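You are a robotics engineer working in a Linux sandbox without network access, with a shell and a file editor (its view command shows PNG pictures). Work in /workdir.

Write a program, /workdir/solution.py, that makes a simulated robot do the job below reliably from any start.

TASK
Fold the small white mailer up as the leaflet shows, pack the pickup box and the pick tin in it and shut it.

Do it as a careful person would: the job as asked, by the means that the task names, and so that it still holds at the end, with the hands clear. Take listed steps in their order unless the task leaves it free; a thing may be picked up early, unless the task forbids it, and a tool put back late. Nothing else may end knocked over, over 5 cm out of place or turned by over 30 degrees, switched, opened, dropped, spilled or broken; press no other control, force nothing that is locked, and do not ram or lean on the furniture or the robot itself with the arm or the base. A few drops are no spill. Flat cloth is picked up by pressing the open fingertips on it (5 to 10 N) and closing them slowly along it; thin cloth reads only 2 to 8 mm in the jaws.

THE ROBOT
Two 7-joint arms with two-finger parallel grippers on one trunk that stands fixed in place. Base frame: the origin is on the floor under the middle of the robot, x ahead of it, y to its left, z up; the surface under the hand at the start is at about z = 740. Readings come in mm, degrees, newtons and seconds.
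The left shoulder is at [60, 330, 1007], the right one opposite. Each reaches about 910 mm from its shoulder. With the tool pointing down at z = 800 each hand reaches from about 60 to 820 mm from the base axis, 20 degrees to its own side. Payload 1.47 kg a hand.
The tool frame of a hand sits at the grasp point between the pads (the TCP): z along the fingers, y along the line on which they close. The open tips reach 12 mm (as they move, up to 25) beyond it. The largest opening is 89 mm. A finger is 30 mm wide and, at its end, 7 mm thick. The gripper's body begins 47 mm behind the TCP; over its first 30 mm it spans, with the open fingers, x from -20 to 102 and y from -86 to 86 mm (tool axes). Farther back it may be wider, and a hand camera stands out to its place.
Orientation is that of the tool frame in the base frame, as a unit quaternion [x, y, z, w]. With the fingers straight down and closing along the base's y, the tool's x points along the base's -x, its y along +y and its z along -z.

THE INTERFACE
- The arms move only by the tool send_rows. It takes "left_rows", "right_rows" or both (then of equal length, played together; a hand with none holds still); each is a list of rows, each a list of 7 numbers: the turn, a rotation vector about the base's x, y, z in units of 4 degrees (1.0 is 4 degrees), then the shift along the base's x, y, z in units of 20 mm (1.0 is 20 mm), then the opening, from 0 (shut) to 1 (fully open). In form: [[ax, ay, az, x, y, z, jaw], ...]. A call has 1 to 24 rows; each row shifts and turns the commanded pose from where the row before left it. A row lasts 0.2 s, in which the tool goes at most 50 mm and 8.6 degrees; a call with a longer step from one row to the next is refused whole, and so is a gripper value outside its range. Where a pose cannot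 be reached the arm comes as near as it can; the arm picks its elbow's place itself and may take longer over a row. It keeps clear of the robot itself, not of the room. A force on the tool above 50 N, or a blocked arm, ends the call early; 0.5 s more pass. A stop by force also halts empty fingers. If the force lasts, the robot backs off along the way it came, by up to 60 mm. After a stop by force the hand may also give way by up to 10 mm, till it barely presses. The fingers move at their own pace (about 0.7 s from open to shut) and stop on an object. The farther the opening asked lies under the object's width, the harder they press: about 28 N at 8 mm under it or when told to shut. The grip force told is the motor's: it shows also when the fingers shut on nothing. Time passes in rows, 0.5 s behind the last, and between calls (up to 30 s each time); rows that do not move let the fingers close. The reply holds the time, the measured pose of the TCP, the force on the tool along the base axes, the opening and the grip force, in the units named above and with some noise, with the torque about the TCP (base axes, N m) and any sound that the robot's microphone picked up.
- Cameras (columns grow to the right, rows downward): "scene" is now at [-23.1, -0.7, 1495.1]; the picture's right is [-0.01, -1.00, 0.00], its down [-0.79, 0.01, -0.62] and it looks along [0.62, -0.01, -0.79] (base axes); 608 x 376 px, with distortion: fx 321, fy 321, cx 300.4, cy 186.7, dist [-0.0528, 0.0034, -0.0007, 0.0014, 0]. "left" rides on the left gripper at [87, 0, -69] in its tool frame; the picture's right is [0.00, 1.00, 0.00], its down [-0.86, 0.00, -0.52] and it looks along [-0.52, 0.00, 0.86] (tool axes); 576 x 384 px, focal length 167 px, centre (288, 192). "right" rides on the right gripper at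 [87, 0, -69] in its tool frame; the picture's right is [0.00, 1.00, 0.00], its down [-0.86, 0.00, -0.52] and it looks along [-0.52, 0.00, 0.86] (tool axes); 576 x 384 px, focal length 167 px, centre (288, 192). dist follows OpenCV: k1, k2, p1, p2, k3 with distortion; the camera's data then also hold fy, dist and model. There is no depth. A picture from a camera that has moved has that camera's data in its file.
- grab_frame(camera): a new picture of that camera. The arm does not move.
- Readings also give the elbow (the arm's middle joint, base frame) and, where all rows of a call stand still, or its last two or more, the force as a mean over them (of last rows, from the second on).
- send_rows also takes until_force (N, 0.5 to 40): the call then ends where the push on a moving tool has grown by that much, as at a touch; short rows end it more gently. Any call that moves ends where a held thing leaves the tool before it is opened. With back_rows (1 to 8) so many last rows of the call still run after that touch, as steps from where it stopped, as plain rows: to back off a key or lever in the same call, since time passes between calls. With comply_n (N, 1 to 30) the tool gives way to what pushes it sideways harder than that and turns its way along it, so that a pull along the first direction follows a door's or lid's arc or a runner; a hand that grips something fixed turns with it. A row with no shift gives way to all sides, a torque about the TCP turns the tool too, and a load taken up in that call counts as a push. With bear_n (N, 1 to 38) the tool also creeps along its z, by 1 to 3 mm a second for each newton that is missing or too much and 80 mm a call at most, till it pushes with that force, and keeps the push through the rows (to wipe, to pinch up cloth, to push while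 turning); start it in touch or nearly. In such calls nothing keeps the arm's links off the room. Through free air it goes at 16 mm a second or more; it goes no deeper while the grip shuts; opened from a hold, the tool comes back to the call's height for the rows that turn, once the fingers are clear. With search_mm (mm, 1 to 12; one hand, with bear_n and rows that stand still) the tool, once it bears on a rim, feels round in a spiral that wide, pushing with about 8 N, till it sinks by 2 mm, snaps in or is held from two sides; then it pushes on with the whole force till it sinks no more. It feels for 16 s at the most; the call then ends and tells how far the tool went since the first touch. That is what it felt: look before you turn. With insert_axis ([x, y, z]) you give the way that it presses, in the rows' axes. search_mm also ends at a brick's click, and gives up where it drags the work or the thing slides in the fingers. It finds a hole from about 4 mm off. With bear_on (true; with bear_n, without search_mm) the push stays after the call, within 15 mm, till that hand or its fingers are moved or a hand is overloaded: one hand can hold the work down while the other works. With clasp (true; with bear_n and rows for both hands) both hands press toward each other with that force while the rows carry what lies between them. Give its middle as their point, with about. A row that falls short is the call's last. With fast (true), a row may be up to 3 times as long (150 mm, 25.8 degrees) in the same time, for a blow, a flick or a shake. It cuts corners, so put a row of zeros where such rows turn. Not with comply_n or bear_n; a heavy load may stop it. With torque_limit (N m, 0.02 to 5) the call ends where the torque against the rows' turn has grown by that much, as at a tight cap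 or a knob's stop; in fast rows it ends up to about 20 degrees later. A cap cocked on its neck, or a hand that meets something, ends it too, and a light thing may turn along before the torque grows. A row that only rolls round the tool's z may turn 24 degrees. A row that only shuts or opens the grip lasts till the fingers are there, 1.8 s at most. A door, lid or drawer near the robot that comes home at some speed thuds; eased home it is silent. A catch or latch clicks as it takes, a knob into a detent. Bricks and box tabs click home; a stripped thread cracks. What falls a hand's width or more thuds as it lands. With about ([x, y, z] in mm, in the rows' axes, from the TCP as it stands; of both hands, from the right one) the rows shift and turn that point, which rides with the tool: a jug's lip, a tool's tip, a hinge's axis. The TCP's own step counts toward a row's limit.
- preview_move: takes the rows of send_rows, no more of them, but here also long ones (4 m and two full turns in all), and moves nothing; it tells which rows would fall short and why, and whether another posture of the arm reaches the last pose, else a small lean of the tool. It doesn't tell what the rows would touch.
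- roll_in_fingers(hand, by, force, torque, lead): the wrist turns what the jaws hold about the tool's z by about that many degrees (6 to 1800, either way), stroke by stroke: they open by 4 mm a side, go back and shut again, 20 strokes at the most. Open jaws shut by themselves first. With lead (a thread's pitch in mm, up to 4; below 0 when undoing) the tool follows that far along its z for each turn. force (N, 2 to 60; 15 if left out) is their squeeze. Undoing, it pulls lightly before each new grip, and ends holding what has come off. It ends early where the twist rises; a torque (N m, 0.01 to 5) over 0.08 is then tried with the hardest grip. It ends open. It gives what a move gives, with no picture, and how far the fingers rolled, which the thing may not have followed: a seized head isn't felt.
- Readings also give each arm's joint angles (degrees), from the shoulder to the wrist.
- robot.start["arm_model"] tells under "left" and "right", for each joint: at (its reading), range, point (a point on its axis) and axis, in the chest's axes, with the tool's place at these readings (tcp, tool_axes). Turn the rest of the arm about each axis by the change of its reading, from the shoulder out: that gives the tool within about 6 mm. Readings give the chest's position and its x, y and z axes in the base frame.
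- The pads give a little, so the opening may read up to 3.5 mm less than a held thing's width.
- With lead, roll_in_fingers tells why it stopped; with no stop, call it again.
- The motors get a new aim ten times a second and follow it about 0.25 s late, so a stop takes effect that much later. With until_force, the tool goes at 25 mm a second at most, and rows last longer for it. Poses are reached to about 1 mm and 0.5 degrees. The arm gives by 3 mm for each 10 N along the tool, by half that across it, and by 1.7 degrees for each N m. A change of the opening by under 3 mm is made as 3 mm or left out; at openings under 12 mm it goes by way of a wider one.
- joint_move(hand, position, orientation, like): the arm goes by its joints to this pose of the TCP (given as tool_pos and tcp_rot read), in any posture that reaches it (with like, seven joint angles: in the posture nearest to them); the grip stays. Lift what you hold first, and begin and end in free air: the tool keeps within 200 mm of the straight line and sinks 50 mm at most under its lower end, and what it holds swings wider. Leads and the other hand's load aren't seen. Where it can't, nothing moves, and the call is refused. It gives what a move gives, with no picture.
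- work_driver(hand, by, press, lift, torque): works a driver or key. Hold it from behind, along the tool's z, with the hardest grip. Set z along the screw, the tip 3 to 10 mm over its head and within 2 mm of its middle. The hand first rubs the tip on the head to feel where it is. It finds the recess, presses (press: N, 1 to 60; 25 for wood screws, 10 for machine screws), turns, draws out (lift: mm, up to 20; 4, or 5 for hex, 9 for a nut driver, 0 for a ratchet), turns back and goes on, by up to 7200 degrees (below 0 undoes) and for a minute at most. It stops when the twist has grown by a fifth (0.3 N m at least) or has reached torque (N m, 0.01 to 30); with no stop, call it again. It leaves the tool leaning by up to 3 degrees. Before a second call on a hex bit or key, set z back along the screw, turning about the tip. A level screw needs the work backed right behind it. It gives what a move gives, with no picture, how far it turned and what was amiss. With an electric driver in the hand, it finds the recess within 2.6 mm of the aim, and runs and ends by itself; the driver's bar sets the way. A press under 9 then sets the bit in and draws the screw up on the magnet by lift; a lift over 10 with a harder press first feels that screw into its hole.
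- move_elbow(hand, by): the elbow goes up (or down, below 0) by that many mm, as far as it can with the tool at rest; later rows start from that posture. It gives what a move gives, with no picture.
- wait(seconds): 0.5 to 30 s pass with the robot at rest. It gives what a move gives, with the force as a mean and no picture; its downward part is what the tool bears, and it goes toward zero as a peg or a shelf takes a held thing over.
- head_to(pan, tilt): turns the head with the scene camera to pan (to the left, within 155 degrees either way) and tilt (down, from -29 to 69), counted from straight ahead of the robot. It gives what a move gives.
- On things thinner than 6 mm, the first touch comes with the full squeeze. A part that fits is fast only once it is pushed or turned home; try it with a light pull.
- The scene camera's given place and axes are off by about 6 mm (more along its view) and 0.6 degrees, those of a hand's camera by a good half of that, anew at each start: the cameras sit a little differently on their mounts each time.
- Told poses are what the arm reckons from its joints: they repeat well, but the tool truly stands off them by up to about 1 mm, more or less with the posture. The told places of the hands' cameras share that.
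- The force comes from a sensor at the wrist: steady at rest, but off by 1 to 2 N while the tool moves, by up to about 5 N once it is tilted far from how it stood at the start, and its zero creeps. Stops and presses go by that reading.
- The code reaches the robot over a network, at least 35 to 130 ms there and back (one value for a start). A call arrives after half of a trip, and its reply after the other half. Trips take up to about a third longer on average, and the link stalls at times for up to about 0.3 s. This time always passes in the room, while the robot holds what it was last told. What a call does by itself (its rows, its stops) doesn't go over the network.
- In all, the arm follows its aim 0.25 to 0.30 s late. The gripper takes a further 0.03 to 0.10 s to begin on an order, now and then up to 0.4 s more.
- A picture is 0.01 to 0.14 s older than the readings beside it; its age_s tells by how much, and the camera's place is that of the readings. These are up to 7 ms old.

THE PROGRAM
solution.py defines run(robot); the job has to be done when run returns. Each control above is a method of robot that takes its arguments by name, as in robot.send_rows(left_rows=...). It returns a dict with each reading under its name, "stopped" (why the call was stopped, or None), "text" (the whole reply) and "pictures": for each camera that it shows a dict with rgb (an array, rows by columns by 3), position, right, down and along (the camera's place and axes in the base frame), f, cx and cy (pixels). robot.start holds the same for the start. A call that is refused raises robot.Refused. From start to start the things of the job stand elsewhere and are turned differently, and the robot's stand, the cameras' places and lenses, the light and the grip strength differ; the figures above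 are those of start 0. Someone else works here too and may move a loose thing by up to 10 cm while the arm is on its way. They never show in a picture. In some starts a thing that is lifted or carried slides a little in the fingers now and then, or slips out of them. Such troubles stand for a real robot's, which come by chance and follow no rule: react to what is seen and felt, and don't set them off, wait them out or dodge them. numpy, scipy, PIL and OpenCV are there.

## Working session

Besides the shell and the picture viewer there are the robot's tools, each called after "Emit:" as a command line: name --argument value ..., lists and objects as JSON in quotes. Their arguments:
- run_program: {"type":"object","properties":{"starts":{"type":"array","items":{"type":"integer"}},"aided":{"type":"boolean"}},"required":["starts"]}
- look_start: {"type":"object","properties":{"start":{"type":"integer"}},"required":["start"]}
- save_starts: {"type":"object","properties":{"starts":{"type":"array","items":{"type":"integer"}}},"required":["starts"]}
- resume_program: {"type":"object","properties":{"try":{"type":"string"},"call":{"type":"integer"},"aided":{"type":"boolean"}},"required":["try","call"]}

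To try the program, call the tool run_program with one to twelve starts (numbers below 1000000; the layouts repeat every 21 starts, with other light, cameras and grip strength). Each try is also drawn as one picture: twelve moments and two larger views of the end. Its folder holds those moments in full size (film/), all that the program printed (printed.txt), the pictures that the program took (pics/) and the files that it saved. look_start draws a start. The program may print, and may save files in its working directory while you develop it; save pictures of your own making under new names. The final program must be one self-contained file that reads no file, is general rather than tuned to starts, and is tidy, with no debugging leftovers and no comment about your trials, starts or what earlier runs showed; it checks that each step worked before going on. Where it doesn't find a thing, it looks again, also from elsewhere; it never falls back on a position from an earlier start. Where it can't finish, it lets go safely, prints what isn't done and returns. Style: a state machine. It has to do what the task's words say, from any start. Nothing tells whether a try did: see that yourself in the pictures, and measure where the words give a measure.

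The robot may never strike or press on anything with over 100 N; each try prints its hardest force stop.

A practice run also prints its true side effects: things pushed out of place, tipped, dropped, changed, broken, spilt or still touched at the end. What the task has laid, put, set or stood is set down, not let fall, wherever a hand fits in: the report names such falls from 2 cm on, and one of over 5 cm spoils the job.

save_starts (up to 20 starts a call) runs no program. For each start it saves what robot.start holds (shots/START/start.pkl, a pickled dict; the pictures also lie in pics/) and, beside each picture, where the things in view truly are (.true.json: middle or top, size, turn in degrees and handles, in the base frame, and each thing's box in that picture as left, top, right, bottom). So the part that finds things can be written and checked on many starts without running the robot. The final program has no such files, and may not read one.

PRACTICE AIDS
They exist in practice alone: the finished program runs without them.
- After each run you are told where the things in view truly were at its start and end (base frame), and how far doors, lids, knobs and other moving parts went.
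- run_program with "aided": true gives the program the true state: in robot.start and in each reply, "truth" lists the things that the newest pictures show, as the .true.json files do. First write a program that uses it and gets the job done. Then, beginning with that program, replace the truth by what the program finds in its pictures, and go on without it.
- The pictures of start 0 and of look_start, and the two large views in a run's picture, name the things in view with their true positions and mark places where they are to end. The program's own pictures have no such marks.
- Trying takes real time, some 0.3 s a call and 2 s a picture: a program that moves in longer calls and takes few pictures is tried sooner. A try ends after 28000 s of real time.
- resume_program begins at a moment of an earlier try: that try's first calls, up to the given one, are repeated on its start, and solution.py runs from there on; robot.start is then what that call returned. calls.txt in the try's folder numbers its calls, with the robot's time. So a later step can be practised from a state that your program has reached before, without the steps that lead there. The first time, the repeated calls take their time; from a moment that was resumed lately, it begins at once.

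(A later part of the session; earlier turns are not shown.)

```bash
cd /workdir && cat src/p3_eyes.py src/p4_plan.py
```

```text
# ---------------------------------------------------------------- seeing

FRINGE = 0.4  # pixels by which a colour spreads beyond its edge


class Chart:
    """A grid over the table's plane; rows run along x and columns along y."""

    def __init__(self, x_range, y_range, cell):
        self.low, self.cell = vec(x_range[0], y_range[0]), cell
        self.x, self.y = np.meshgrid(np.arange(*x_range, cell), np.arange(*y_range, cell), indexing="ij")
        self.points = np.stack([self.x, self.y, np.full(self.x.shape, TABLE)], -1)

    def cells(self, points):
        return ((np.asarray(points)[..., :2] - self.low) / self.cell)[..., ::-1]

    def cover(self, outlines):
        return painted(self.x.shape, [self.cells(outline) for outline in outlines])


def painted(shape, outlines):
    """A mask of the polygons, which are given as (column, row)."""
    mask = np.zeros(shape, np.uint8)
    for outline in outlines:
        cv2.fillPoly(mask, [np.round(np.clip(outline, -5000, 5000) * 16).astype(np.int32)], 1, shift=4)
    return mask


def grown(mask, cells):
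    return cv2.dilate(mask, cv2.getStructuringElement(cv2.MORPH_ELLIPSE, (2 * cells + 1, 2 * cells + 1)))


def sampled(image, pixels, outside=np.nan):
    flat = np.asarray(pixels, np.float32).reshape(-1, pixels.shape[-2], 2)
    values = cv2.remap(image.astype(np.float32), flat, None, cv2.INTER_LINEAR, borderValue=outside)
    return values.reshape(pixels.shape[:-1])


class View:
    """A picture. Its warmth is log(red / blue) less that of the wooden table: card is colder, the tin warmer."""

    def __init__(self, camera, picture, mounts, edge=None):
        self.camera, self.picture, self.mounts = camera, picture, mounts
        self.position = np.asarray(picture["position"], float)
        self.axes = Rotation.from_matrix([picture["right"], picture["down"], picture["along"]]).as_matrix()
        self.rgb = cv2.GaussianBlur(picture["rgb"].astype(np.float32), (0, 0), 0.6) + 2
        self.edge = edge or table_edge(self)
        table = self.project(Chart((self.edge + 15, self.edge + 290), (-450, 450), 6).points)
        self.warmth, self.green = np.log(self.rgb[..., 0] / self.rgb[..., 2]), np.log(self.rgb[..., 1] / self.rgb[..., 0])
        warmth, green, red = (sampled(image, table) for image in (self.warmth, self.green, self.rgb[..., 0]))
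        require(np.isfinite(warmth).sum() > 100, "the table is out of the camera's view")
        lit = red > 0.6 * np.nanpercentile(red, 80)
        wood = lit & (np.abs(warmth - np.percentile(warmth[lit], 80)) < 0.12)
        self.warmth -= np.median(warmth[wood])
        self.green -= np.median(green[wood])
        self.brightness = self.rgb.max(-1) / np.median(red[wood])
        self.dark = self.brightness < 0.27

    def project(self, points, mount=None):
        """Pixels of points in the base frame; mount tells how the camera sits off its told pose."""
        mount = self.mounts[self.camera] if mount is None else mount
        local = (points - self.position) @ (cv2.Rodrigues(np.radians(mount[3:]))[0] @ self.axes).T + mount[:3]
        depth = np.maximum(local[..., 2], 1)
        x, y = local[..., 0] / depth, local[..., 1] / depth
        lens = self.picture
        if lens.get("dist") is not None:
            k1, k2, p1, p2, k3 = lens["dist"]
            r = np.minimum(x * x + y * y, 3)
            scale = 1 + r * (k1 + r * (k2 + r * k3))
            x, y = (x * scale + 2 * p1 * x * y + p2 * (r + 2 * x * x),
                    y * scale + p1 * (r + 2 * y * y) + 2 * p2 * x * y)
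        return np.stack([lens["cx"] - 0.5 + lens["f"] * x, lens["cy"] - 0.5 + lens.get("fy", lens["f"]) * y], -1)

    def tinted(self, tint):
        return (self.warmth > tint[0]) & (self.warmth < tint[1]) & ~self.dark

    def wooden(self):
        return self.tinted((-0.16, 0.25))

    def marked(self, mark):
        """The pixels in the colour that tells an item from all else on the table."""
        if mark == "teal":
            return (self.green > 0.3) & ~self.dark
        return (self.warmth > 0.25) & (self.green < -0.1) & (self.brightness > 0.55)

    def share_of(self, item, place):
        """How much of the item's silhouette at this place has its colour."""
        inside = self.silhouette(item.faces, place) > 0
        return np.sum(self.marked(item.mark) & inside) / max(inside.sum(), 1)

    def covering(self, outline):
        """The pixels within a polygon in the base frame, as far as it lies before the camera."""
        points = np.vstack([np.linspace(a, b, 30) for a, b in zip(outline, np.roll(outline, -1, 0))])
        ahead = points[(points - self.position) @ self.axes[2] > 15]
        return painted(self.dark.shape, [self.project(ahead)] if len(ahead) else [])

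    def facing(self, faces, place):
        eye = place.to_local(self.position)
        return [face for face in faces if (eye - face.corners[0]) @ face.normal > 0]

    def silhouette(self, faces, place):
        return painted(self.dark.shape, [self.project(place.to_base(face.corners)) for face in faces])

    def outline(self, faces, place):
        """Points on the firm edges that stand out against the background, and their outward normals in the picture."""
        points, ahead = [], []
        for face in self.facing(faces, place):
            for a, b in zip(face.corners, np.roll(face.corners, 1, 0)) if face.firm else ():
                count = max(1, round(np.linalg.norm(b - a) / 5))
                points += [a + (b - a) * (k + 0.5) / count for k in range(count)]
                ahead += [unit(b - a)] * count
        points = np.array(points)
        pixels = self.project(place.to_base(points))
        along = self.project(place.to_base(points + ahead)) - pixels
        normals = along[:, ::-1] * (1, -1) / (np.linalg.norm(along, axis=1, keepdims=True) + 1e-9)
        mask = self.silhouette(self.facing(faces, place), place)
        plus, minus = (sampled(mask, pixels[:, None] + normals[:, None] * k * vec(2, 3.5, 5)[:, None]) for k in (1, -1))
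        outward, inward = (plus.max(1) < 0.2) & (minus[:, 0] > 0.8), (minus.max(1) < 0.2) & (plus[:, 0] > 0.8)
        keep = outward | inward
        return points[keep], (normals * np.where(outward, 1, -1)[:, None])[keep]

    def edges(self, pixels, normals, tint, span):
        """How far out along each normal the tint gives way to the table: nan where it doesn't, inf where hidden."""
        offsets = np.arange(-span - 2, span + 2.01, 0.5)
        probes = pixels[:, None] + normals[:, None] * offsets[:, None]
        sign = 1 if tint[1] < 0 else -1
        warmth = sampled(self.warmth, probes) * sign
        rise = np.nan_to_num(warmth[:, 6:-2] - warmth[:, 2:-6])
        rise[~(np.abs(warmth[:, 8:]) < 0.2)] = 0
        best = np.argmax(rise - 0.06 * np.abs(offsets[4:-4]) / span, 1)
        found = np.full(len(pixels), np.nan)
        for i in np.flatnonzero(rise[np.arange(len(best)), best] > 0.12):
            slope = np.diff(warmth[i, best[i]:best[i] + 9])
            if np.isfinite(slope).all():
                found[i] = np.average(offsets[best[i]:best[i] + 8] + 0.25, weights=np.maximum(slope, 0) ** 2) - FRINGE
        near = probes[:, np.abs(offsets) <= 3]
        found[~(sampled(self.dark, near).max(1) < 0.3)] = np.inf
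        return found

    def search(self, faces, tint, near, span, yaws, mark=None):
        """Where, within span (x, y) of near, a patch of that tint has the thing's shape, and the match (1 at best)."""
        size = max(np.abs(face.corners).max() for face in faces) * 1.2 + 40
        cell = 5 if size > 150 else 2.5
        low, high = np.subtract(near[:2], span), np.add(near[:2], span)
        chart = Chart((low[0] - size, high[0] + size), (low[1] - size, high[1] + size), cell)
        stencil = Chart((near.x - size, near.x + size), (near.y - size, near.y + size), cell)
        pixels = self.project(chart.points)
        patch, table = sampled(self.tinted(tint), pixels, 0), sampled(self.wooden(), pixels, 0)
        colour = sampled(self.marked(mark), pixels, 0) * (chart.x > self.edge) if mark else None

        def share(image, mask):
            return cv2.matchTemplate(np.float32(image), np.float32(mask / mask.sum()), cv2.TM_CCORR)

        best = (-1, near)
        for yaw in yaws:
            place = Place(near.x, near.y, yaw)
            shape = stencil.cover([self.shadow(place.to_base(face.corners)) for face in faces])
            match = share(patch, shape & grown(1 - shape, 6)) * share(table, grown(shape, 4) - shape)
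            if mark:
                match *= np.minimum(share(colour, shape) / 0.15, 1)
            _, score, _, (column, row) = cv2.minMaxLoc(match)
            best = max(best, (score, Place(low[0] + row * cell, low[1] + column * cell, yaw)))
        return best[1], best[0]

    def shadow(self, points):
        """Where the rays through these points meet the table."""
        drop = np.maximum(self.position[2] - points[:, 2:], 20)
        return self.position + (points - self.position) * (self.position[2] - TABLE) / drop


def fit(views, faces, tint, place, calibrate=False):
    """Lays the thing's outline on the edges in the views; gives its place and the share of the outline found there.

    With calibrate the cameras' mounts are fitted too, and kept if the outline is found.
    """
    mounts = dict(views[0].mounts)
    free = sorted({view.camera for view in views}) if calibrate else []
    spread = np.array([[6, 6, 6, 0.6, 0.6, 0.6] if camera == "scene" else [4, 4, 4, 0.4, 0.4, 0.4]
                       for camera in free]).ravel()
    guess = np.r_[place, np.zeros(len(spread))]

    def unpack(values):
        return Place(*values[:3]), mounts | {camera: values[3 + 6 * i:9 + 6 * i] for i, camera in enumerate(free)}

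    def misfit(values, marks):
        at, fitted = unpack(values)
        errors = [((view.project(at.to_base(points), fitted[view.camera]) - pixels) * normals).sum(1)
                  for view, points, pixels, normals in marks]
        return np.concatenate(errors + [values[3:] / spread * 0.5, (values[:3] - place) * 0.01])

    outlines = [view.outline(faces, place) for view in views]
    for span in (12, 8, 4, 3, 2):
        at, fitted = unpack(guess)
        marks, visible = [], 0
        for view, (points, normals) in zip(views, outlines):
            if len(points):
                pixels = view.project(at.to_base(points), fitted[view.camera])
                found = view.edges(pixels, normals, tint, span / 2 + 1 if view.camera == "scene" else span)
                good = np.isfinite(found)
                marks.append((view, points[good], (pixels + normals * np.nan_to_num(found, posinf=0)[:, None])[good],
                              normals[good]))
                visible += np.sum(~np.isinf(found))
        if sum(len(mark[1]) for mark in marks) < 12:
            return place, 0.0
        guess = least_squares(misfit, guess, loss="cauchy", f_scale=span / 4, args=(marks,), max_nfev=15).x
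    share = np.sum(np.abs(misfit(guess, marks)[:-3 - len(spread)]) < 1.3) / visible
    at, fitted = unpack(guess)
    if calibrate and share > 0.6:
        views[0].mounts.update(fitted)
    return at, share


def table_edge(view):
    """The x of the table's front edge, where the bright top begins."""
    chart = Chart((250, 620), (-350, 350), 2)
    red = sampled(view.rgb[..., 0], view.project(chart.points))
    return chart.x[2 + np.argmax(np.nanmedian(red[4:] - red[:-4], 1)), 0]


# ---------------------------------------------------------------- where to work

def rectangle(u0, u1, v0, v1):
    return np.array([(u0, v0, 0), (u1, v0, 0), (u1, v1, 0), (u0, v1, 0)], float)


# The room that the mailer and the fingers take on the table, and that the hands take above it.
SIDE_WALLS = rectangle(-56, 56, -213, 213)
BLANK = [SIDE_WALLS, rectangle(-113, 212, -130, 130), rectangle(212, 270, -72, 72)]
ROOM_TURNED = BLANK + [rectangle(270, 345, -25, 25), rectangle(-170, -112, -70, 50), rectangle(-100, 100, -160, 160)]
ROOM_SQUARE = [SIDE_WALLS, rectangle(-125, 190, -200, 200), rectangle(-22, 22, -250, 250)]
AIR_TURNED = [rectangle(270, 380, -40, 60), rectangle(-120, -30, 100, 180)]
AIR_SQUARE = [rectangle(-60, 125, -340, 340)]

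TURNED_YAW = -65  # With the lid pointing to the right, its far edge is within reach.
SHOULDERS = {hand: vec(60, 330 * hand) for hand in HANDS}


class Slide(NamedTuple):
    """A move of the flat blank with a finger in each of two opposite inner corners of its outline."""
    start: Place
    end: Place
    corners: dict


class Layout:
    """The table with what stands on it, and the places chosen for the work."""

    def __init__(self, view, edge, blank, items):
        self.edge, self.blank = edge, blank
        self.chart = Chart((edge + 15, edge + 520), (-680, 680), 4)
        wood = sampled(view.wooden(), view.project(self.chart.points), 0) > 0.5
        known = self.chart.cover([blank.to_base(outline) for outline in BLANK] + [
            view.shadow(place.to_base(face.corners)) for item, place in items.items() for face in item.faces])
        self.taken = cv2.morphologyEx(np.uint8(~wood & (grown(known, 4) == 0)), cv2.MORPH_OPEN, np.ones((4, 4)))
        self.free = cv2.distanceTransform(1 - self.taken, cv2.DIST_L2, 5) * self.chart.cell
        self.turned, self.square = min(self.choices(), key=lambda places: self.cost(*places, items))

    def choices(self):
        for y in range(-60, 121, 15):
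            for back in (0, 30, 60):
                yield (Place(max(self.edge + 110, 445), y, TURNED_YAW),
                       Place(float(np.clip(500, self.edge + 60, self.edge + 140)), y - back, 0))

    def cost(self, turned, square, items):
        room = self.room(self.blank, turned, square)
        air = self.swept(AIR_TURNED, turned) | self.swept(AIR_SQUARE, square)
        crowding = np.maximum(20 - self.free[(room | air) > 0], 0).sum() / 20
        in_way = sum(self.overlaps(room, item, place) for item, place in items.items())
        return crowding + 12 * in_way + 0.15 * abs(square.y) + 0.05 * abs(turned.y - 30)

    def swept(self, outlines, start, end=None):
        places = [start.toward(end, share) for share in np.linspace(0, 1, 12)] if end else [start]
        return self.chart.cover([place.to_base(outline) for place in places for outline in outlines])

    def room(self, flat, turned, square):
        """The room needed from now on; flat and turned are None once the mailer has left these places."""
        room = self.swept(ROOM_SQUARE, square)
        if turned:
            room |= self.swept(ROOM_TURNED, turned) | self.swept([SIDE_WALLS], turned, square)
        if flat:
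            room |= self.swept(BLANK, flat, turned)
        return room

    def footprint(self, item, place):
        return self.chart.cover([place.to_base(item.faces[0].corners)])

    def overlaps(self, room, item, place):
        return bool((grown(self.footprint(item, place), 1) & room).any())

    def spot_for(self, item, place, hand, room):
        """The nearest place for an item that is clear of this room and leaves space for the hand."""
        clear = cv2.distanceTransform(1 - room, cv2.DIST_L2, 5) * self.chart.cell
        x, y = self.chart.x, self.chart.y
        good = ((clear > item.radius + 20) & (self.free > item.radius + 45) & (x > self.edge + 70)
                & (np.hypot(x - SHOULDERS[hand][0], y - SHOULDERS[hand][1]) < 660) & (hand * y > 0))
        require(good.any(), f"there is no room for the {item.name}")
        nearest = np.argmin(np.where(good, np.hypot(x - place.x, y - place.y), np.inf))
        return Place(x.flat[nearest], y.flat[nearest], place.yaw)

    def strain(self, slide):
        """By how much a slide comes too near to the limits of the table or the arms."""
        worst = -np.inf
        for share in np.linspace(0, 1, 7):
            place = slide.start.toward(slide.end, share)
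            at = {hand: place.to_base(slide.corners[hand])[:2] for hand in HANDS}
            worst = max(worst, at[RIGHT][1] - at[LEFT][1] - 10, *(self.edge + 8 - p[0] for p in at.values()),
                        *(np.linalg.norm(p - SHOULDERS[hand]) - 690 for hand, p in at.items()))
        return worst

    def best_slide(self, start, end):
        slides = [Slide(start, end, {hand: hand * vec(u, v, 0) for hand in HANDS})
                  for v in (140, -140) for u in (-71, 71)]
        return min(slides, key=self.strain)

    def next_slide(self, start):
        """A slide to the turned place, or to a place on the way if no pair of corners serves all along."""
        direct = self.best_slide(start, self.turned)
        if self.strain(direct) <= 0:
            return direct
        stops = [Place(self.edge + x, start.toward(self.turned, 0.5).y, start.toward(self.turned, share).yaw)
                 for x in range(110, 201, 15) for share in (0, 0.25, 0.5, 0.75, 1)]
        firsts = [self.best_slide(start, stop) for stop in stops]
        first = min(firsts, key=lambda slide: max(self.strain(slide), self.strain(self.best_slide(slide.end, self.turned))))
        return min(first, direct, key=self.strain)
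```

```bash
cd /workdir && sed -n 1,350p src/p5_job.py
```

```text
# ---------------------------------------------------------------- hand poses at the mailer

def behind(point, end, lean, jaw=0, depth=0, step=12):
    """Pushing toward the base from the back (end = 1) or the front (-1), the wrist leaning away from it.

    The point is on the front edge of the shut fingers, or on the far pad of the open ones, depth above its end.
    """
    rot = upright(Y, end * X, lean)
    across = -end * jaw / 2 if jaw else end * 6.5
    return jaws_at(np.asarray(point, float) + across * rot[:, 1] + depth * rot[:, 2], rot, jaw, step)


def on_end_wall(end, v, angle, lean, out=1.5, step=12):
    """Pushing near the top of the back or front wall as it stands at this angle."""
    up, outward = vec(end * cosd(angle), 0, sind(angle)), vec(end * sind(angle), 0, -cosd(angle))
    radius = np.interp(angle, (100, 140), (50, 52))
    return behind(vec(end * 54, v, 1.5) + radius * up + out * outward, end, lean, step=step)


def on_ear(side, end, angle, step=15):
    """Pushing an ear as it stands at this angle; the wrist leans clear of the lid and of the other hand."""
    if end > 0:
        swing, lean = np.interp(angle, (0, 30, 60, 90, 120), (0, 10, 30, 60, 85)), np.interp(angle, (30, 120), (35, 28))
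    else:
        swing, lean = np.interp(angle, (60, 150), (0, -50)), np.interp(angle, (60, 150), (20, 25))
    along, normal = vec(-end * sind(angle), side * cosd(angle), 0), vec(end * cosd(angle), side * sind(angle), 0)
    rot = upright(side * Y, vec(-sind(swing), side * cosd(swing), 0), lean)
    return against(vec(end * 56, side * 85, 24) + 36 * along + 1.5 * normal, normal, rot, step)


def at_side_wall(side, w, z, lean=0, step=15):
    """The inner edge of the shut finger ends at (w, z), the wrist leaning outward."""
    rot = upright(-side * Y, side * Y, lean)
    return Way(vec(0, side * w, z) - 15 * rot[:, 0], rot, 0, step)


def astride(side, inner, z, outer, lean=0, step=8):
    """The jaws across a side wall: the inner pad's end at (inner, z), the outer one's at w = outer."""
    jaw = (outer - inner) / cosd(lean)
    middle = vec(0, side * (inner + outer) / 2, z - jaw / 2 * sind(lean))
    return jaws_at(middle, upright(-X, side * Y, lean), jaw, step)


def lid_axes(tilt):
    """Along the lid from its hinge, and out of its inner face. The lid is shut at a tilt of 0 and upright at 90."""
    return vec(-cosd(tilt), 0, sind(tilt)), vec(-sind(tilt), 0, -cosd(tilt))


def on_lid(tilt, along, v=0, depth=0):
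    up, inward = lid_axes(tilt)
    return vec(54.6, v, 60.7) + along * up + depth * inward


def on_flap(tilt, fold, along, clear=0):
    """A point on the flap's outer face, or clear of it."""
    ahead, inward = lid_axes(tilt - fold)
    return on_lid(tilt, 104.8) + along * ahead - (1.5 + clear) * inward


def beside_lid(side, tilt, w, depth, jaw, along=55, step=15):
    """Reaching in from the side with the jaws across the lid; the front pad ends at w, depth before the lid."""
    up = lid_axes(tilt)[0]
    rot = tool(-side * Y * cosd(18) - up * sind(18), up)
    return jaws_at(on_lid(tilt, along, side * w, depth - jaw / 2), rot, jaw, step)


def spanning(rear, front, step):
    """The left hand from above, with the ends of its two pads at these points."""
    return jaws_at((rear + front) / 2, tool(np.cross(Y, rear - front), -Y), np.linalg.norm(rear - front), step)


def over_crease(tilt, fold):
    """One pad on the lid and one on the flap, which keeps the flap folded as the lid comes down."""
    return spanning(on_lid(tilt, 78, 0, -1.5), on_flap(tilt, fold, 33), 12)


def backward(slope):
    return vec(cosd(slope), 0, -sind(slope))


# ---------------------------------------------------------------- the job

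class State(Enum):
    SURVEY = auto()
    TURN_BLANK = auto()
    LIFT_LID = auto()
    BACK_WALL = auto()
    FRONT_WALL = auto()
    SQUARE_UP = auto()
    RIGHT_EARS = auto()
    LEFT_EARS = auto()
    LEFT_WALL = auto()
    RIGHT_WALL = auto()
    PACK_BOX = auto()
    PACK_TIN = auto()
    WINGS = auto()
    SHUT_LID = auto()
    DONE = auto()


class Job:
    """The state machine. Each step looks, acts, checks the result and names the next state, or raises Setback."""

    ATTEMPTS = 4

    def __init__(self, robot):
        self.robot, self.arms = robot, Arms(robot)
        self.mounts = {camera: np.zeros(6) for camera in ("scene", "left", "right")}
        self.edge = self.layout = self.mailer = None
        self.folds, self.loose, self.items = {}, set(), {}
        self.state, self.setbacks = State.SURVEY, Counter()

    def run(self):
        while self.state is not State.DONE:
            try:
                self.state = self.step()
            except (Setback, self.robot.Refused) as trouble:
                print(f"{self.state.name}: {trouble}")
                self.setbacks[self.state] += 1
                self.let_go()
                if self.setbacks[self.state] >= self.ATTEMPTS:
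                    print("Not done:", ", ".join(s.name for s in State if self.state.value <= s.value < State.DONE.value))
                    return
        print("The mailer is folded, packed and shut.")

    def step(self):
        return {
            State.SURVEY: self.survey,
            State.TURN_BLANK: self.turn_blank,
            State.LIFT_LID: self.lift_lid,
            State.BACK_WALL: self.back_wall,
            State.FRONT_WALL: self.front_wall,
            State.SQUARE_UP: self.square_up,
            State.RIGHT_EARS: lambda: self.ears(RIGHT, State.LEFT_EARS),
            State.LEFT_EARS: lambda: self.ears(LEFT, State.LEFT_WALL),
            State.LEFT_WALL: self.left_wall,
            State.RIGHT_WALL: self.right_wall,
            State.PACK_BOX: self.pack_box,
            State.PACK_TIN: self.pack_tin,
            State.WINGS: self.wings,
            State.SHUT_LID: self.shut_lid,
        }[self.state]()

    # ---- looking

    def view(self, camera):
        return View(camera, self.robot.grab_frame(camera=camera)["pictures"][camera], self.mounts, self.edge)

    def locate(self, *hands):
        """Measures where the mailer is with these hands' cameras, and works in its frame from now on."""
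        faces = mailer_faces(self.folds, self.loose)
        views = [self.view(NAME[hand]) for hand in hands]
        place, share = fit(views, faces, CARD_TINT, self.mailer)
        if share < 0.6:
            views.append(self.view("scene"))
            yaws = self.mailer.yaw + np.arange(-48, 49, 6)
            guesses = [view.search(faces, CARD_TINT, self.mailer, (140, 140), yaws)[0] for view in views]
            place, share = max([(place, share)] + [fit(views, faces, CARD_TINT, guess) for guess in guesses],
                               key=lambda result: result[1])
            require(share > 0.45, "the mailer is not to be seen")
        self.mailer = self.arms.frame = place
        return views

    def bare(self, views, otherwise):
        """Whether the table shows where the mailer would, if its creases stood otherwise."""
        table = rectangle(self.edge + 8, self.edge + 330, -420, 420) + TABLE * Z
        wood = total = 0
        for view in views:
            region = view.silhouette(mailer_faces(self.folds | otherwise), self.mailer) & view.covering(table)
            region = (region > grown(view.silhouette(mailer_faces(self.folds), self.mailer), 3)) & ~view.dark
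            wood, total = wood + np.sum(region & view.wooden()), total + np.sum(region)
        return total < 30 or wood / total > 0.6

    def find(self, item, views):
        """Where the item lies on the table, or None."""
        near = Place(self.edge + 200, 0)
        place, score = max((view.search(item.faces, item.tint, near, (200, 600), item.yaws, item.mark) for view in views),
                           key=lambda result: result[1])
        return fit(views, item.faces, item.tint, place)[0] if score > 0.3 else None

    # ---- hands

    def park(self, hand, camera=90):
        """Takes a hand up and aside, into a good posture. Its camera's heading: 0 ahead, 90 outward, -90 inward."""
        self.arms.frame = Place(min(self.mailer.x - 50, self.edge + 90), self.mailer.y)
        tip = self.arms.aim(hand).tip
        spot = vec(0, hand * 270, 250)
        self.arms.go(hand, Way(vec(tip[0], tip[1], max(tip[2], 130))), Way(spot))
        self.arms.repose(hand, Way(spot, upright(heading(hand * camera))))
        self.arms.frame = self.mailer

    def let_go(self):
        """Opens the jaws a little and draws both hands back along their fingers."""
        for hand in HANDS:
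            try:
                tip, rot = self.arms.local(*self.arms.measured(hand))
                jaw = min(self.arms.width(hand) + 12, OPEN)
                self.arms.go(hand, Way(tip, rot, jaw, rows=2), Way(tip - (tip[2] < 200) * 90 * rot[:, 2], step=15))
            except (Setback, self.robot.Refused) as trouble:
                print(f"While letting go: {trouble}")

    def prise(self, hand, end, v, edge, radius, jaw, lean, force, top):
        """Lifts a flat panel by a pad's friction on its edge, to the angle top, and lets it spring part way back."""
        arms, out = self.arms, end * X

        def pad(u, z, step):
            return behind((end * u, v, z), end, lean, jaw, step=step)

        arms.go(hand, pad(edge + 12, 40, 40), pad(edge + 12, 9, 15))
        zero = arms.force(hand)
        touch = pad(edge, -1, 4)
        arms.go(hand, pad(edge + 12, -1, 4), touch, touch.but(tip=touch.tip - arms.give(hand, force * out)))
        require(arms.push(hand, -force * out, zero, X[None]) > force / 2, "the finger did not find the card's edge")
        start, first = arms.aim(hand).tip, math.degrees(16 / radius)
        arms.go(hand, *(Way(start + radius * ((cosd(a) - 1) * out + sind(a) * Z), step=4 if a <= first else 10)
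                        for a in (*np.linspace(0, first, 3)[1:], *np.linspace(first, top, 6)[1:])))
        held = np.linalg.norm(arms.force(hand) - zero) > 2.5
        arms.go(hand, pad(edge + 15, radius * sind(top), 20))
        require(held, "the card's edge slipped off the finger")

    def crease(self, hand, end, v, arc, last):
        """Bends an end wall far over, so that it springs back to about upright."""
        arms = self.arms
        zero = arms.force(hand)
        arms.go(hand, *(on_end_wall(end, v, angle, lean) for angle, lean in arc + ((120, 40), (140, 33), (155, 28))))
        for angle in last:
            if np.linalg.norm(arms.force(hand) - zero) < 27:
                arms.go(hand, on_end_wall(end, v, angle, 25, step=5))
        resisted = np.linalg.norm(arms.force(hand) - zero) > 4
        arms.go(hand, *(on_end_wall(end, v, angle, lean, 4, 20) for angle, lean in ((150, 30), (120, 40), (90, 42))),
                behind((end * 115, v, 45), end, 42, step=20))
        require(resisted, "the wall was not under the finger")

    def steady(self, hand):
        """One hand holds the base down, leaning out of the other's way."""
        rot = upright(hand * Y, hand * Y, 20)
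        self.arms.go(hand, Way((-10, hand * 60, 120), rot, 0))
        self.arms.hold_down(hand, (0, hand * 30, CARD), rot, 22)

    @staticmethod
    def lookout(hand):
        return Way((0, hand * 150, 150), upright(hand * Y), 0)

    # ---- finding things and making room

    def survey(self):
        arms = self.arms
        arms.frame = Place(0, 0)
        for hand in HANDS:
            arms.repose(hand, Way((340, hand * 500, 250), upright(hand * Y)))
        self.robot.head_to(pan=(0, 15, -15)[self.setbacks[State.SURVEY] % 3], tilt=54)
        self.edge = None
        scene = self.view("scene")
        self.edge, faces = scene.edge, mailer_faces({})
        place, score = scene.search(faces, CARD_TINT, Place(self.edge + 180, 0), (200, 320), range(-180, 180, 6))
        require(score > 0.5, "the mailer is not to be seen")
        place = fit([scene], faces, CARD_TINT, place)[0]

        # Two views by each hand tell both where the blank is and how the cameras sit on their mounts.
        views, arms.frame = [scene], Place(min(place.x, self.edge + 150, 580), place.y)
        for cameras in ({hand: hand * Y for hand in HANDS}, {hand: X for hand in HANDS}):
            arms.move({hand: [Way((0, hand * 140, 170), upright(cameras[hand]), 0), Way(rows=2)] for hand in HANDS})
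            views += [self.view(NAME[hand]) for hand in HANDS]
        self.mailer, share = fit(views, faces, CARD_TINT, place, calibrate=True)
        require(share > 0.8, "the pictures of the mailer do not agree")
        self.edge = table_edge(scene)
        self.items = {item: self.find(item, [scene]) or self.find(item, views) for item in (BOX, TIN)}
        require(all(self.items.values()), "the pickup box or the pick tin is not to be seen")
        self.layout = Layout(scene, self.edge, self.mailer, self.items)
        return State.TURN_BLANK

    def make_room(self, views):
        """Moves aside an item that lies where the mailer or the fingers are going to be; tells whether it did."""
        flat = self.mailer if self.state is State.TURN_BLANK else None
        turned = self.layout.turned if self.state.value <= State.SQUARE_UP.value else None
        room = self.layout.room(flat, turned, self.layout.square if turned else self.mailer)
        for item in self.items:
            place = self.items[item] = self.find(item, views) or self.items[item]
            if self.layout.overlaps(room, item, place):
                others = sum(self.layout.footprint(other, at) for other, at in self.items.items() if other is not item)
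                hand = self.pick(item)
                spot = self.layout.spot_for(item, self.arms.frame, hand, room | others)
                self.arms.go(hand, Way((0, 0, 20), step=10), holding=True)
                self.arms.frame = spot
                self.arms.go(hand, Way((0, 0, 20), step=20), holding=True)
                self.set_down(hand, item, (0, 0, 0))
                self.items[item] = spot
                self.park(hand)
                return True
        return False

    def pick(self, item):
        """Grips an item where it lies, in whose frame the arms are then; gives the hand that holds it."""
        arms, place = self.arms, self.items[item]
        hand = LEFT if place.y > self.mailer.y else RIGHT
        self.park(-hand)

        def gripped_at(at):
            camera = wrap(hand * at.yaw + 105, 180) - 105 if item is BOX else -135
            return Place(at.x, at.y, hand * camera)

        self.park(hand, hand * gripped_at(place).yaw)
        jaw, heights = item.width + 26, [110, 38]
        for _ in range(6):
            arms.frame = gripped_at(place)
            arms.go(hand, jaws_at((0, 0, heights[0]), upright(X), jaw), Way(rows=2))
            view = self.view(NAME[hand])
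            seen, share = fit([view], item.faces, item.tint, place)
            if share < 0.35 or view.share_of(item, seen) < 0.2:
                heights = [110, 38]
                arms.go(hand, jaws_at((0, 0, 150), upright(X), jaw), Way(rows=2))
                seen = self.find(item, [self.view(NAME[hand]), self.view("scene")])
                if not seen:
                    self.items[item] = self.look_around_for(item)
                    raise Setback(f"the {item.name} was no longer there")
            elif seen.distance(place) < 15:
                heights.pop(0)
            place = self.items[item] = seen
            if not heights:
                break
        require(not heights, f"the {item.name} is hard to make out")
        arms.frame = gripped_at(place)
        require(not arms.go(hand, jaws_at((0, 0, 26), upright(X), jaw), jaws_at((0, 0, 7), upright(X), jaw, 5),
                            until_force=6), f"a finger came down on the {item.name}")
        arms.go(hand, jaws_at((0, 0, 7), upright(X), item.width).but(jaw=0), Way(rows=2))
        require(abs(arms.width(hand) - item.width) < 4, f"the {item.name} is not squarely in the jaws")
        return hand

    def look_around_for(self, item):
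        for hand in HANDS:
            self.park(hand)
        return self.find(item, [self.view(camera) for camera in self.mounts]) or self.items[item]

    def set_down(self, hand, item, point):
        """Lowers the held item until it stands at this point, and lets go of it."""
        arms, rot = self.arms, self.arms.aim(hand).rot
        low = jaws_at(np.add(point, (0, 0, 4)), rot, item.width, 5).but(jaw=0)
        arms.go(hand, low, holding=True, until_force=4)
        require(arms.tip(hand)[2] < low.tip[2] + 14, f"the {item.name} came down on something")
        tip = arms.tip(hand)
        arms.go(hand, Way(tip, jaw=item.width + 8), Way(rows=2), Way(tip + 38 * Z, step=15))

    # ---- the end walls

    def turn_blank(self):
        arms = self.arms
        if self.make_room(self.locate(*HANDS)):
            return self.state
        slide = self.layout.next_slide(self.mailer)
```

```bash
cd /workdir && sed -n 350,700p src/p5_job.py
```

```text
        slide = self.layout.next_slide(self.mailer)
        middle = slide.start.toward(slide.end, 0.5).yaw
        rots = {hand: upright(X if abs(wrap(hand * middle + 10)) < 100 else -X) for hand in HANDS}

        def fingers(spread, z, step=40):
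            return {hand: Way(corner + spread * np.sign(corner) + z * Z, rots[hand], 0, step)
                    for hand, corner in slide.corners.items()}

        def move(*stations):
            arms.move({hand: [station[hand] for station in stations] for hand in HANDS})

        move(fingers(10, 150), fingers(10, 70))
        self.locate(*HANDS)
        if self.mailer.distance(slide.start) > 15:
            move(fingers(10, 150))
            raise Setback("the mailer has been moved")
        move(fingers(10, 6), fingers(10, -1.5, 8), fingers(-1, -1.5, 8))
        grip, route = fingers(-1, -1.5), [self.mailer.toward(slide.end, share) for share in np.linspace(0, 1, 15)[1:]]
        move(*({hand: self.carried(grip[hand], place) for hand in HANDS} for place in route))
        self.mailer = arms.frame = route[-1]
        move(fingers(5, 0), fingers(10, 70), fingers(10, 150))
        self.locate(*HANDS)
        require(self.mailer.distance(slide.end) < 12 and abs(wrap(self.mailer.yaw - slide.end.yaw)) < 5,
                "the mailer did not follow the fingers")
        return State.LIFT_LID if slide.end is self.layout.turned else self.state

    def carried(self, way, place):
        """Where a waypoint on the mailer gets to when the mailer moves to this place."""
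        return Way(self.mailer.to_local(place.to_base(way.tip)), turn(Z, place.yaw - self.mailer.yaw) @ way.rot)

    def hold_for_back_wall(self):
        rot = upright(Y, -X, 35)
        self.arms.go(LEFT, Way((-40, 0, 110), rot, 0))
        self.arms.hold_down(LEFT, (-20, 0, CARD), rot, 18, (3, 0))

    def lift_lid(self):
        """Gets the jaws round the far edge and swings the lid up, which bends the back wall half way."""
        arms = self.arms
        arms.move({LEFT: [Way((-60, 60, 150), upright(Y), 0)], RIGHT: [Way((200, -40, 150), upright(Y), 0)]})
        if self.make_room(self.locate(*HANDS)):
            return self.state
        self.hold_for_back_wall()
        self.locate(RIGHT)
        self.prise(RIGHT, 1, 0, edge=270, radius=180, jaw=70, lean=9, force=6, top=36)

        def radial(angle, radius):
            return vec(54 + radius * cosd(angle), 0, radius * sind(angle))

        arms.go(RIGHT, behind((295, 0, 60), 1, 25, 70, step=40), behind((285, 0, 6), 1, 25, 70, step=20),
                *(behind(radial(angle, 212), 1, lean, 70, depth, 18)
                  for angle, depth, lean in ((4, 11, 25), (12, 20, 28), (24, 26, 33), (36, 29, 36))))
        arms.go(RIGHT, Way(jaw=0))
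        require(1.5 < arms.width(RIGHT) < 6, "the flap is not in the jaws")
        self.folds.update(back=45, lid=10)
        self.loose.add("back")
        arms.go(RIGHT, *(Way(radial(angle, radius), upright(Y, X, lean), step=25) for angle, radius, lean in (
            (55, 181, 30), (70, 181, 18), (85, 181, 6), (100, 181, -5), (112, 181, -10), (95, 179, -3), (80, 178, 10),
            (62, 177, 28))))
        arms.go(RIGHT, Way(jaw=53), Way(radial(58, 235)), Way((260, 0, 150), upright(Y, X, 42), 0))
        return State.BACK_WALL

    def back_wall(self):
        arms = self.arms
        if self.setbacks[self.state]:
            arms.go(RIGHT, Way((260, 0, 150), upright(Y, X, 42), 0))
            self.hold_for_back_wall()
        arms.go(RIGHT, Way((230, 0, 60)), behind((150, 0, 38), 1, 42, step=40))
        self.crease(RIGHT, 1, 0, ((60, 42), (80, 42), (100, 42)), (163, 170, 176))
        self.folds.update({"back": 78, "lid": -25} | {("back ear", side): -30 for side in HANDS})
        arms.move({LEFT: [Way((-30, 0, 30)), Way((-135, 0, 70), upright(Y))],
                   RIGHT: [Way(), Way((200, 0, 110)), Way((220, 0, 270), upright(Y))]})
        return State.FRONT_WALL

    def front_wall(self):
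        arms = self.arms
        self.park(LEFT, self.mailer.yaw + 90)
        arms.move({LEFT: [Way((-135, 28, 150), upright(Y), 0)], RIGHT: [Way((150, -20, 270), upright(Y), 0)]})
        views = self.locate(*HANDS)
        if self.make_room(views):
            return self.state
        arms.go(RIGHT, Way((15, 28, 270)), Way((15, 28, 100)))
        arms.hold_down(RIGHT, (20, 28, CARD), upright(Y), 23, (-6, 0))
        self.locate(LEFT)
        self.prise(LEFT, -1, 28, edge=112.4, radius=58.4, jaw=30, lean=11, force=11, top=48)
        self.loose.add("front")
        arms.go(LEFT, Way((-145, -50, 35), upright(Y, -X, 45), 0), behind((-122, -50, 13), -1, 45, step=10))
        self.crease(LEFT, -1, -50, ((14, 45), (25, 45), (40, 45), (60, 42), (80, 42), (100, 42)), (163,))
        self.folds.update({"front": 85} | {("front ear", side): -25 for side in HANDS})
        arms.move({LEFT: [Way(), Way((-110, -50, 100), upright(Y), 40)],
                   RIGHT: [Way((10, 28, 60)), Way((10, 28, 270)), Way((220, -40, 270))]})
        return State.SQUARE_UP

    def square_up(self):
        """Draws the mailer by its front wall to where it stands square before the robot."""
        arms, goal = self.arms, self.layout.square
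        arms.go(LEFT, Way((-60, 45, 130), upright(Y), 40))
        self.locate(LEFT)
        grip = Way((-57, 45, 20), upright(Y))
        arms.go(LEFT, Way((-59, 45, 90)), grip.but(step=20), Way(jaw=0))
        require(1.5 < arms.width(LEFT) < 6, "the front wall is not in the jaws")
        arms.go(LEFT, *(self.carried(grip, self.mailer.toward(goal, share)) for share in np.linspace(0, 1, 12)[1:]))
        self.mailer = arms.frame = goal
        self.folds["front"] = 89
        arms.go(LEFT, Way(jaw=27), Way(rows=2), Way((-57, 45, 130), step=25))
        return State.RIGHT_EARS

    # ---- the ears and the side walls

    def look_from_both_sides(self):
        """Locates the mailer with both hands free, after moving aside whatever is in the way."""
        for _ in range(3):
            for hand in HANDS:
                self.park(hand)
            self.arms.move({hand: [self.lookout(hand)] for hand in HANDS})
            if not self.make_room(self.locate(*HANDS)):
                break

    def ears(self, side, following):
        arms = self.arms
        self.look_from_both_sides()
        self.steady(-side)
        self.locate(side)
        for end in (1, -1):
            arms.go(side, Way((end * 60, side * 190, 100), on_ear(side, end, 0).rot, 0),
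                    Way((end * 108, side * 185, 45)), Way((end * 108, side * 124, 30)),
                    *(on_ear(side, end, angle) for angle in (0, 30, 60, 90, 120, 145, 163)))
            arms.go(side, *(on_ear(side, end, angle, 20) for angle in (145, 120, 90, 65)),
                    Way((end * 25, side * 150, 45)), Way((0, side * 170, 100)))
        arms.move({side: [self.lookout(side)], -side: [Way((0, -side * 45, 60)), Way((0, -side * 90, 130))]})
        self.folds.update({"front": 81, "back": 73, ("front ear", side): 80, ("back ear", side): 80})
        views = self.locate(side)
        require(all(self.bare(views, {(ear, side): -10}) for ear in ("front ear", "back ear")), "an ear still stands out")
        return following

    def raise_side_wall(self, side):
        """Lifts the flat side wall by its edge, stands it up, and takes its top between the open jaws."""
        arms = self.arms

        def at(w, z, lean=0, step=15):
            return at_side_wall(side, w, z, lean, step)

        def arc(angle, lean, radius=85):
            return at(88.2 + radius * cosd(angle), 1.5 + radius * sind(angle), lean)

        arms.go(side, Way((0, side * 240, 140), upright(X)), at(225, 130, step=40), at(219, 8, step=40))
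        arms.go(side, at(219, -1.5, step=4), at(205, -1.5, step=4))
        arms.go(side, at(205, 10, step=3), at(204, 21, step=4))
        arms.go(side, at(199, 22, 34), at(190, 22, 34, 6), arc(15, 34), arc(30, 34), arc(45, 34), arc(60, 34),
                arc(75, 30), arc(90, 20, 88), arc(100, 10, 92), at(62, 93))
        arms.go(side, Way((0, side * 69, 93), upright(-X), 0))
        arms.go(side, *(astride(side, 69, 93, 69 + jaw) for jaw in (12, 25, 38, 50)), astride(side, 52, 82, 102, step=10))

    def roll_inner_wall(self, side):
        """Rolls the inner wall over the ears and pinches it low down, so that its tabs drop into their slots."""
        arms = self.arms
        arms.go(side, *(astride(side, *station) for station in (
            (45, 72, 98, 5), (43, 64, 94, 15), (43, 60, 90, 20), (42, 44, 90, 15), (47, 30, 90, 10), (54, 18, 90, 5),
            (58, 10, 90), (60, 6, 90))))
        arms.go(side, astride(side, 66, 6, 90), astride(side, 72, 6, 90).but(rows=2), astride(side, 77, 6, 90).but(rows=2))
        arms.go(side, astride(side, 80, 6, 90).but(jaw=0, rows=2))
        require(7 < arms.width(side) < 13, "the side wall is not doubled between the jaws")
        arms.go(side, astride(side, 60, 7, 100).but(rows=2), astride(side, 60, 90, 100, step=25))
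        self.folds.update({"front": 90, "back": 90} | {(name, side): 90 for name in (
            "outer", "top", "inner", "front ear", "back ear")})
        self.loose = {"lid"} | {(ear, hand) for ear in ("front ear", "back ear") for hand in HANDS}

    def seat(self, side, force):
        """Presses on the top of a side wall, which drives its tabs home."""
        rot = upright(-X, side * Y, 15)
        self.arms.go(side, Way((0, side * 81, 110), rot, 0))
        self.arms.hold_down(side, (0, side * 84, RIM), rot, force)

    def check_side_wall(self, side):
        self.arms.go(side, Way((0, side * 90, 150), upright(-X), 0))
        sprung = {("outer", side): 50, ("top", side): 40, ("inner", side): 60}
        require(self.bare(self.locate(side), sprung), "the side wall sprang open")

    def left_wall(self):
        arms = self.arms
        self.look_from_both_sides()
        self.steady(RIGHT)
        self.locate(LEFT)
        self.raise_side_wall(LEFT)

        # The right hand draws its two ears together, which stands both end walls upright.
        def brace(u, z, jaw, step=40):
            return jaws_at((u, -86, z), upright(-Y), jaw, step)

        arms.go(RIGHT, Way((0, -35, 40)), Way((0, -55, 78), upright(-Y)), brace(3, 74, 88), brace(3, 68, 88),
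                brace(2, 52, 88, 5))
        arms.go(RIGHT, brace(1, 50, 80), brace(0, 48, 72), brace(-1, 47, 64), brace(-2, 46, 56), brace(-3, 45, 50),
                Way(rows=2))
        self.roll_inner_wall(LEFT)
        arms.go(RIGHT, Way((0, -86, 75)), Way((0, -140, 130), jaw=0))
        self.check_side_wall(LEFT)
        return State.RIGHT_WALL

    def right_wall(self):
        self.park(RIGHT)
        self.park(LEFT, -170)
        self.arms.move({LEFT: [Way((0, 90, 150), upright(-X), 0)], RIGHT: [self.lookout(RIGHT)]})
        if self.make_room(self.locate(*HANDS)):
            return self.state
        self.seat(LEFT, 25)
        self.locate(RIGHT)
        self.raise_side_wall(RIGHT)
        self.roll_inner_wall(RIGHT)
        self.seat(RIGHT, 22)
        self.arms.move({hand: [Way((0, hand * 88, 100), step=20), Way((0, hand * 130, 150), upright(heading(hand * -160)))]
                        for hand in HANDS})
        self.check_side_wall(RIGHT)
        return State.PACK_BOX

    # ---- packing

    def pack(self, item, v):
        """Sets an item down in the mailer, lengthwise from front to back; gives the hand that did."""
        arms = self.arms
        hand = self.pick(item)
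        arms.go(hand, Way((0, 0, 100), step=25), holding=True)
        arms.frame = self.mailer
        arms.go(hand, Way((0, hand * 170, 100), upright(heading(hand * -160))), Way((2, v, 100), upright(-X)),
                Way(rows=2), holding=True)
        self.locate(hand)
        arms.go(hand, Way((2, v, 78), upright(-X)), holding=True)
        self.set_down(hand, item, (2, v, CARD))
        return hand

    def packed(self, hand, item):
        """Draws the hand out and looks whether the item lies in the mailer."""
        self.arms.go(hand, Way(vec(*self.arms.aim(hand).tip[:2], 110), step=25), Way((30, 0, 130), jaw=OPEN), Way(rows=2))
        view = self.locate(hand)[0]
        floor = view.covering(self.mailer.to_base(rectangle(-52, 52, -79, 79) + 20 * Z)) > 0
        require(np.sum(view.marked(item.mark) & floor) > 0.04 * floor.sum(), f"the {item.name} is not in the mailer")
        del self.items[item]
        self.arms.go(hand, Way((0, hand * 150, 150), jaw=0))

    def pack_box(self):
        hand = self.pack(BOX, 15)
        self.arms.go(hand, Way((2, -22, 47), jaw=0, rows=3), Way((2, -22, 9), step=15), Way((2, 15, 9), step=8),
                     Way((2, 7, 12)))
        self.packed(hand, BOX)
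        return State.PACK_TIN

    def pack_tin(self):
        self.packed(self.pack(TIN, -16), TIN)
        return State.WINGS

    # ---- the lid

    def fold_wing(self, side, jaw):
        """Sweeps a wing round with the front pad and squeezes it against the lid, to this opening."""
        def at(w, depth, opening, step=15):
            return beside_lid(side, 92, w, depth, opening, step=step)

        arc = [at(77.2 + 38 * cosd(a) + 1.5 * sind(a), 38 * sind(a) - 1.5 * cosd(a) - lag, 56)
               for a, lag in ((0, 8), (25, 7), (50, 7), (75, 7), (95, 3), (115, 0))]
        self.arms.go(side, at(150, -14, 20, 40), at(114, -14, 20), *arc, at(48, 33, 54), at(44, 24, 36))
        self.arms.go(side, at(44, 17, 22).but(rows=2), at(44, max(jaw, 8.5) - 1.5, max(jaw, 8.5)).but(jaw=jaw, rows=3))

    def leave_wing(self, side):
        self.arms.go(side, *(beside_lid(side, 92, *station, step=20) for station in (
            (46, 28, 38), (70, 40, 54), (100, 40, 54), (150, 30, 54))))

    def wings(self):
        arms = self.arms
        for hand in HANDS:
            self.park(hand, -135)
        arms.move({hand: [Way((0, hand * 170, 140), upright(heading(hand * -160)), 0)] for hand in HANDS})
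        self.locate(*HANDS)
        tilt = 90 - self.folds["lid"]
        arms.move({LEFT: [beside_lid(LEFT, tilt, 170, 20, 36, step=40)],
                   RIGHT: [beside_lid(RIGHT, 92, 170, -14, 20, step=40)]})

        def pinch(angle):
            return beside_lid(LEFT, angle, 64, 1.5, 3, 60, 40).but(jaw=0)

        arms.go(LEFT, beside_lid(LEFT, tilt, 64, 20, 36, 60, 30), pinch(tilt).but(rows=3))
        require(1.5 < arms.width(LEFT) < 5.5, "the lid is not in the jaws")
        arms.go(LEFT, *(pinch(angle) for angle in np.linspace(tilt, 92, 4)[1:]))
        self.folds["lid"] = -3
        self.fold_wing(RIGHT, 0)
        require(5.5 < arms.width(RIGHT) < 12, "the right wing is not folded in the jaws")
        arms.go(LEFT, beside_lid(LEFT, 92, 64, 20, 40, 60), beside_lid(LEFT, 92, 150, 20, 40, step=40))
        self.fold_wing(LEFT, 14)
        self.leave_wing(LEFT)
        self.folds.update({("wing", LEFT): 88, ("wing", RIGHT): 100})
        return State.SHUT_LID

    def shut_lid(self):
        arms = self.arms

        def rear_pad(fold, clear, slope, step=15):
            point = on_flap(92, fold, 37, clear)
            return spanning(point, point - 40 * backward(slope), step)

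        def front_pad(fold, clear, slope):
            point = on_flap(92, fold, 33, clear)
            return spanning(point + 50 * backward(slope), point, 15)

        def on_top(tilt, slope, step=6):
            point = on_lid(tilt, 78, 0, -1.5)
            return spanning(point, point - 36 * backward(slope), step)

        # While the right hand keeps the lid up, the left creases the flap and takes it over.
        first = rear_pad(0, 20, 20, 40)
        arms.go(LEFT, first.but(tip=first.tip + (0, 120, 40)), first.but(tip=first.tip + 40 * Z), first,
                *(rear_pad(*station) for station in ((0, 3, 20), (15, 0, 20), (30, 0, 15), (50, 0, 5), (70, 0, 0),
                                                     (85, 0, -8), (104, 0, -15))))
        arms.go(LEFT, rear_pad(75, 0, 0), rear_pad(50, 5, 5), rear_pad(40, 12, 10))
        arms.go(LEFT, front_pad(45, 10, 15), front_pad(60, 3, 15), front_pad(80, 0, 15), front_pad(95, 0, 18),
                over_crease(92, 108))
        self.leave_wing(RIGHT)

        # The right hand backs the mailer up as the left brings the lid down and the flap in behind the front wall.
        stop = against(vec(55.5, 0, 38), X, tool(vec(-0.55, 1.1, -1), X))
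        arms.go(RIGHT, stop.but(tip=stop.tip + (30, -150, 60)), Way(stop.tip + 20 * X), Way(stop.tip + 2 * X, step=10))
        arms.go(LEFT, *(over_crease(*station) for station in ((80, 110), (65, 110), (50, 113), (40, 115), (32, 116),
                                                              (26, 116), (21, 115))))
        arms.go(LEFT, on_top(16, -27), on_top(10, -13), on_top(4, 4), on_top(0, 12), on_top(-4, 12).but(rows=3))
        arms.go(LEFT, on_top(10, 12), on_top(40, 12, 20), Way((0, 150, 170), upright(-Y)))
        arms.go(RIGHT, Way(stop.tip + (20, -40, 20)), Way(stop.tip + (10, -170, 100)))
        self.folds.update(lid=90, flap=90)
        for hand in HANDS:
            self.park(hand)
        arms.move({hand: [self.lookout(hand)] for hand in HANDS})
        require(self.bare(self.locate(*HANDS), {"lid": 50, "flap": 30}), "the lid sprang open")
        for hand in HANDS:
            self.park(hand)
        return State.DONE


def run(robot):
    Job(robot).run()
```

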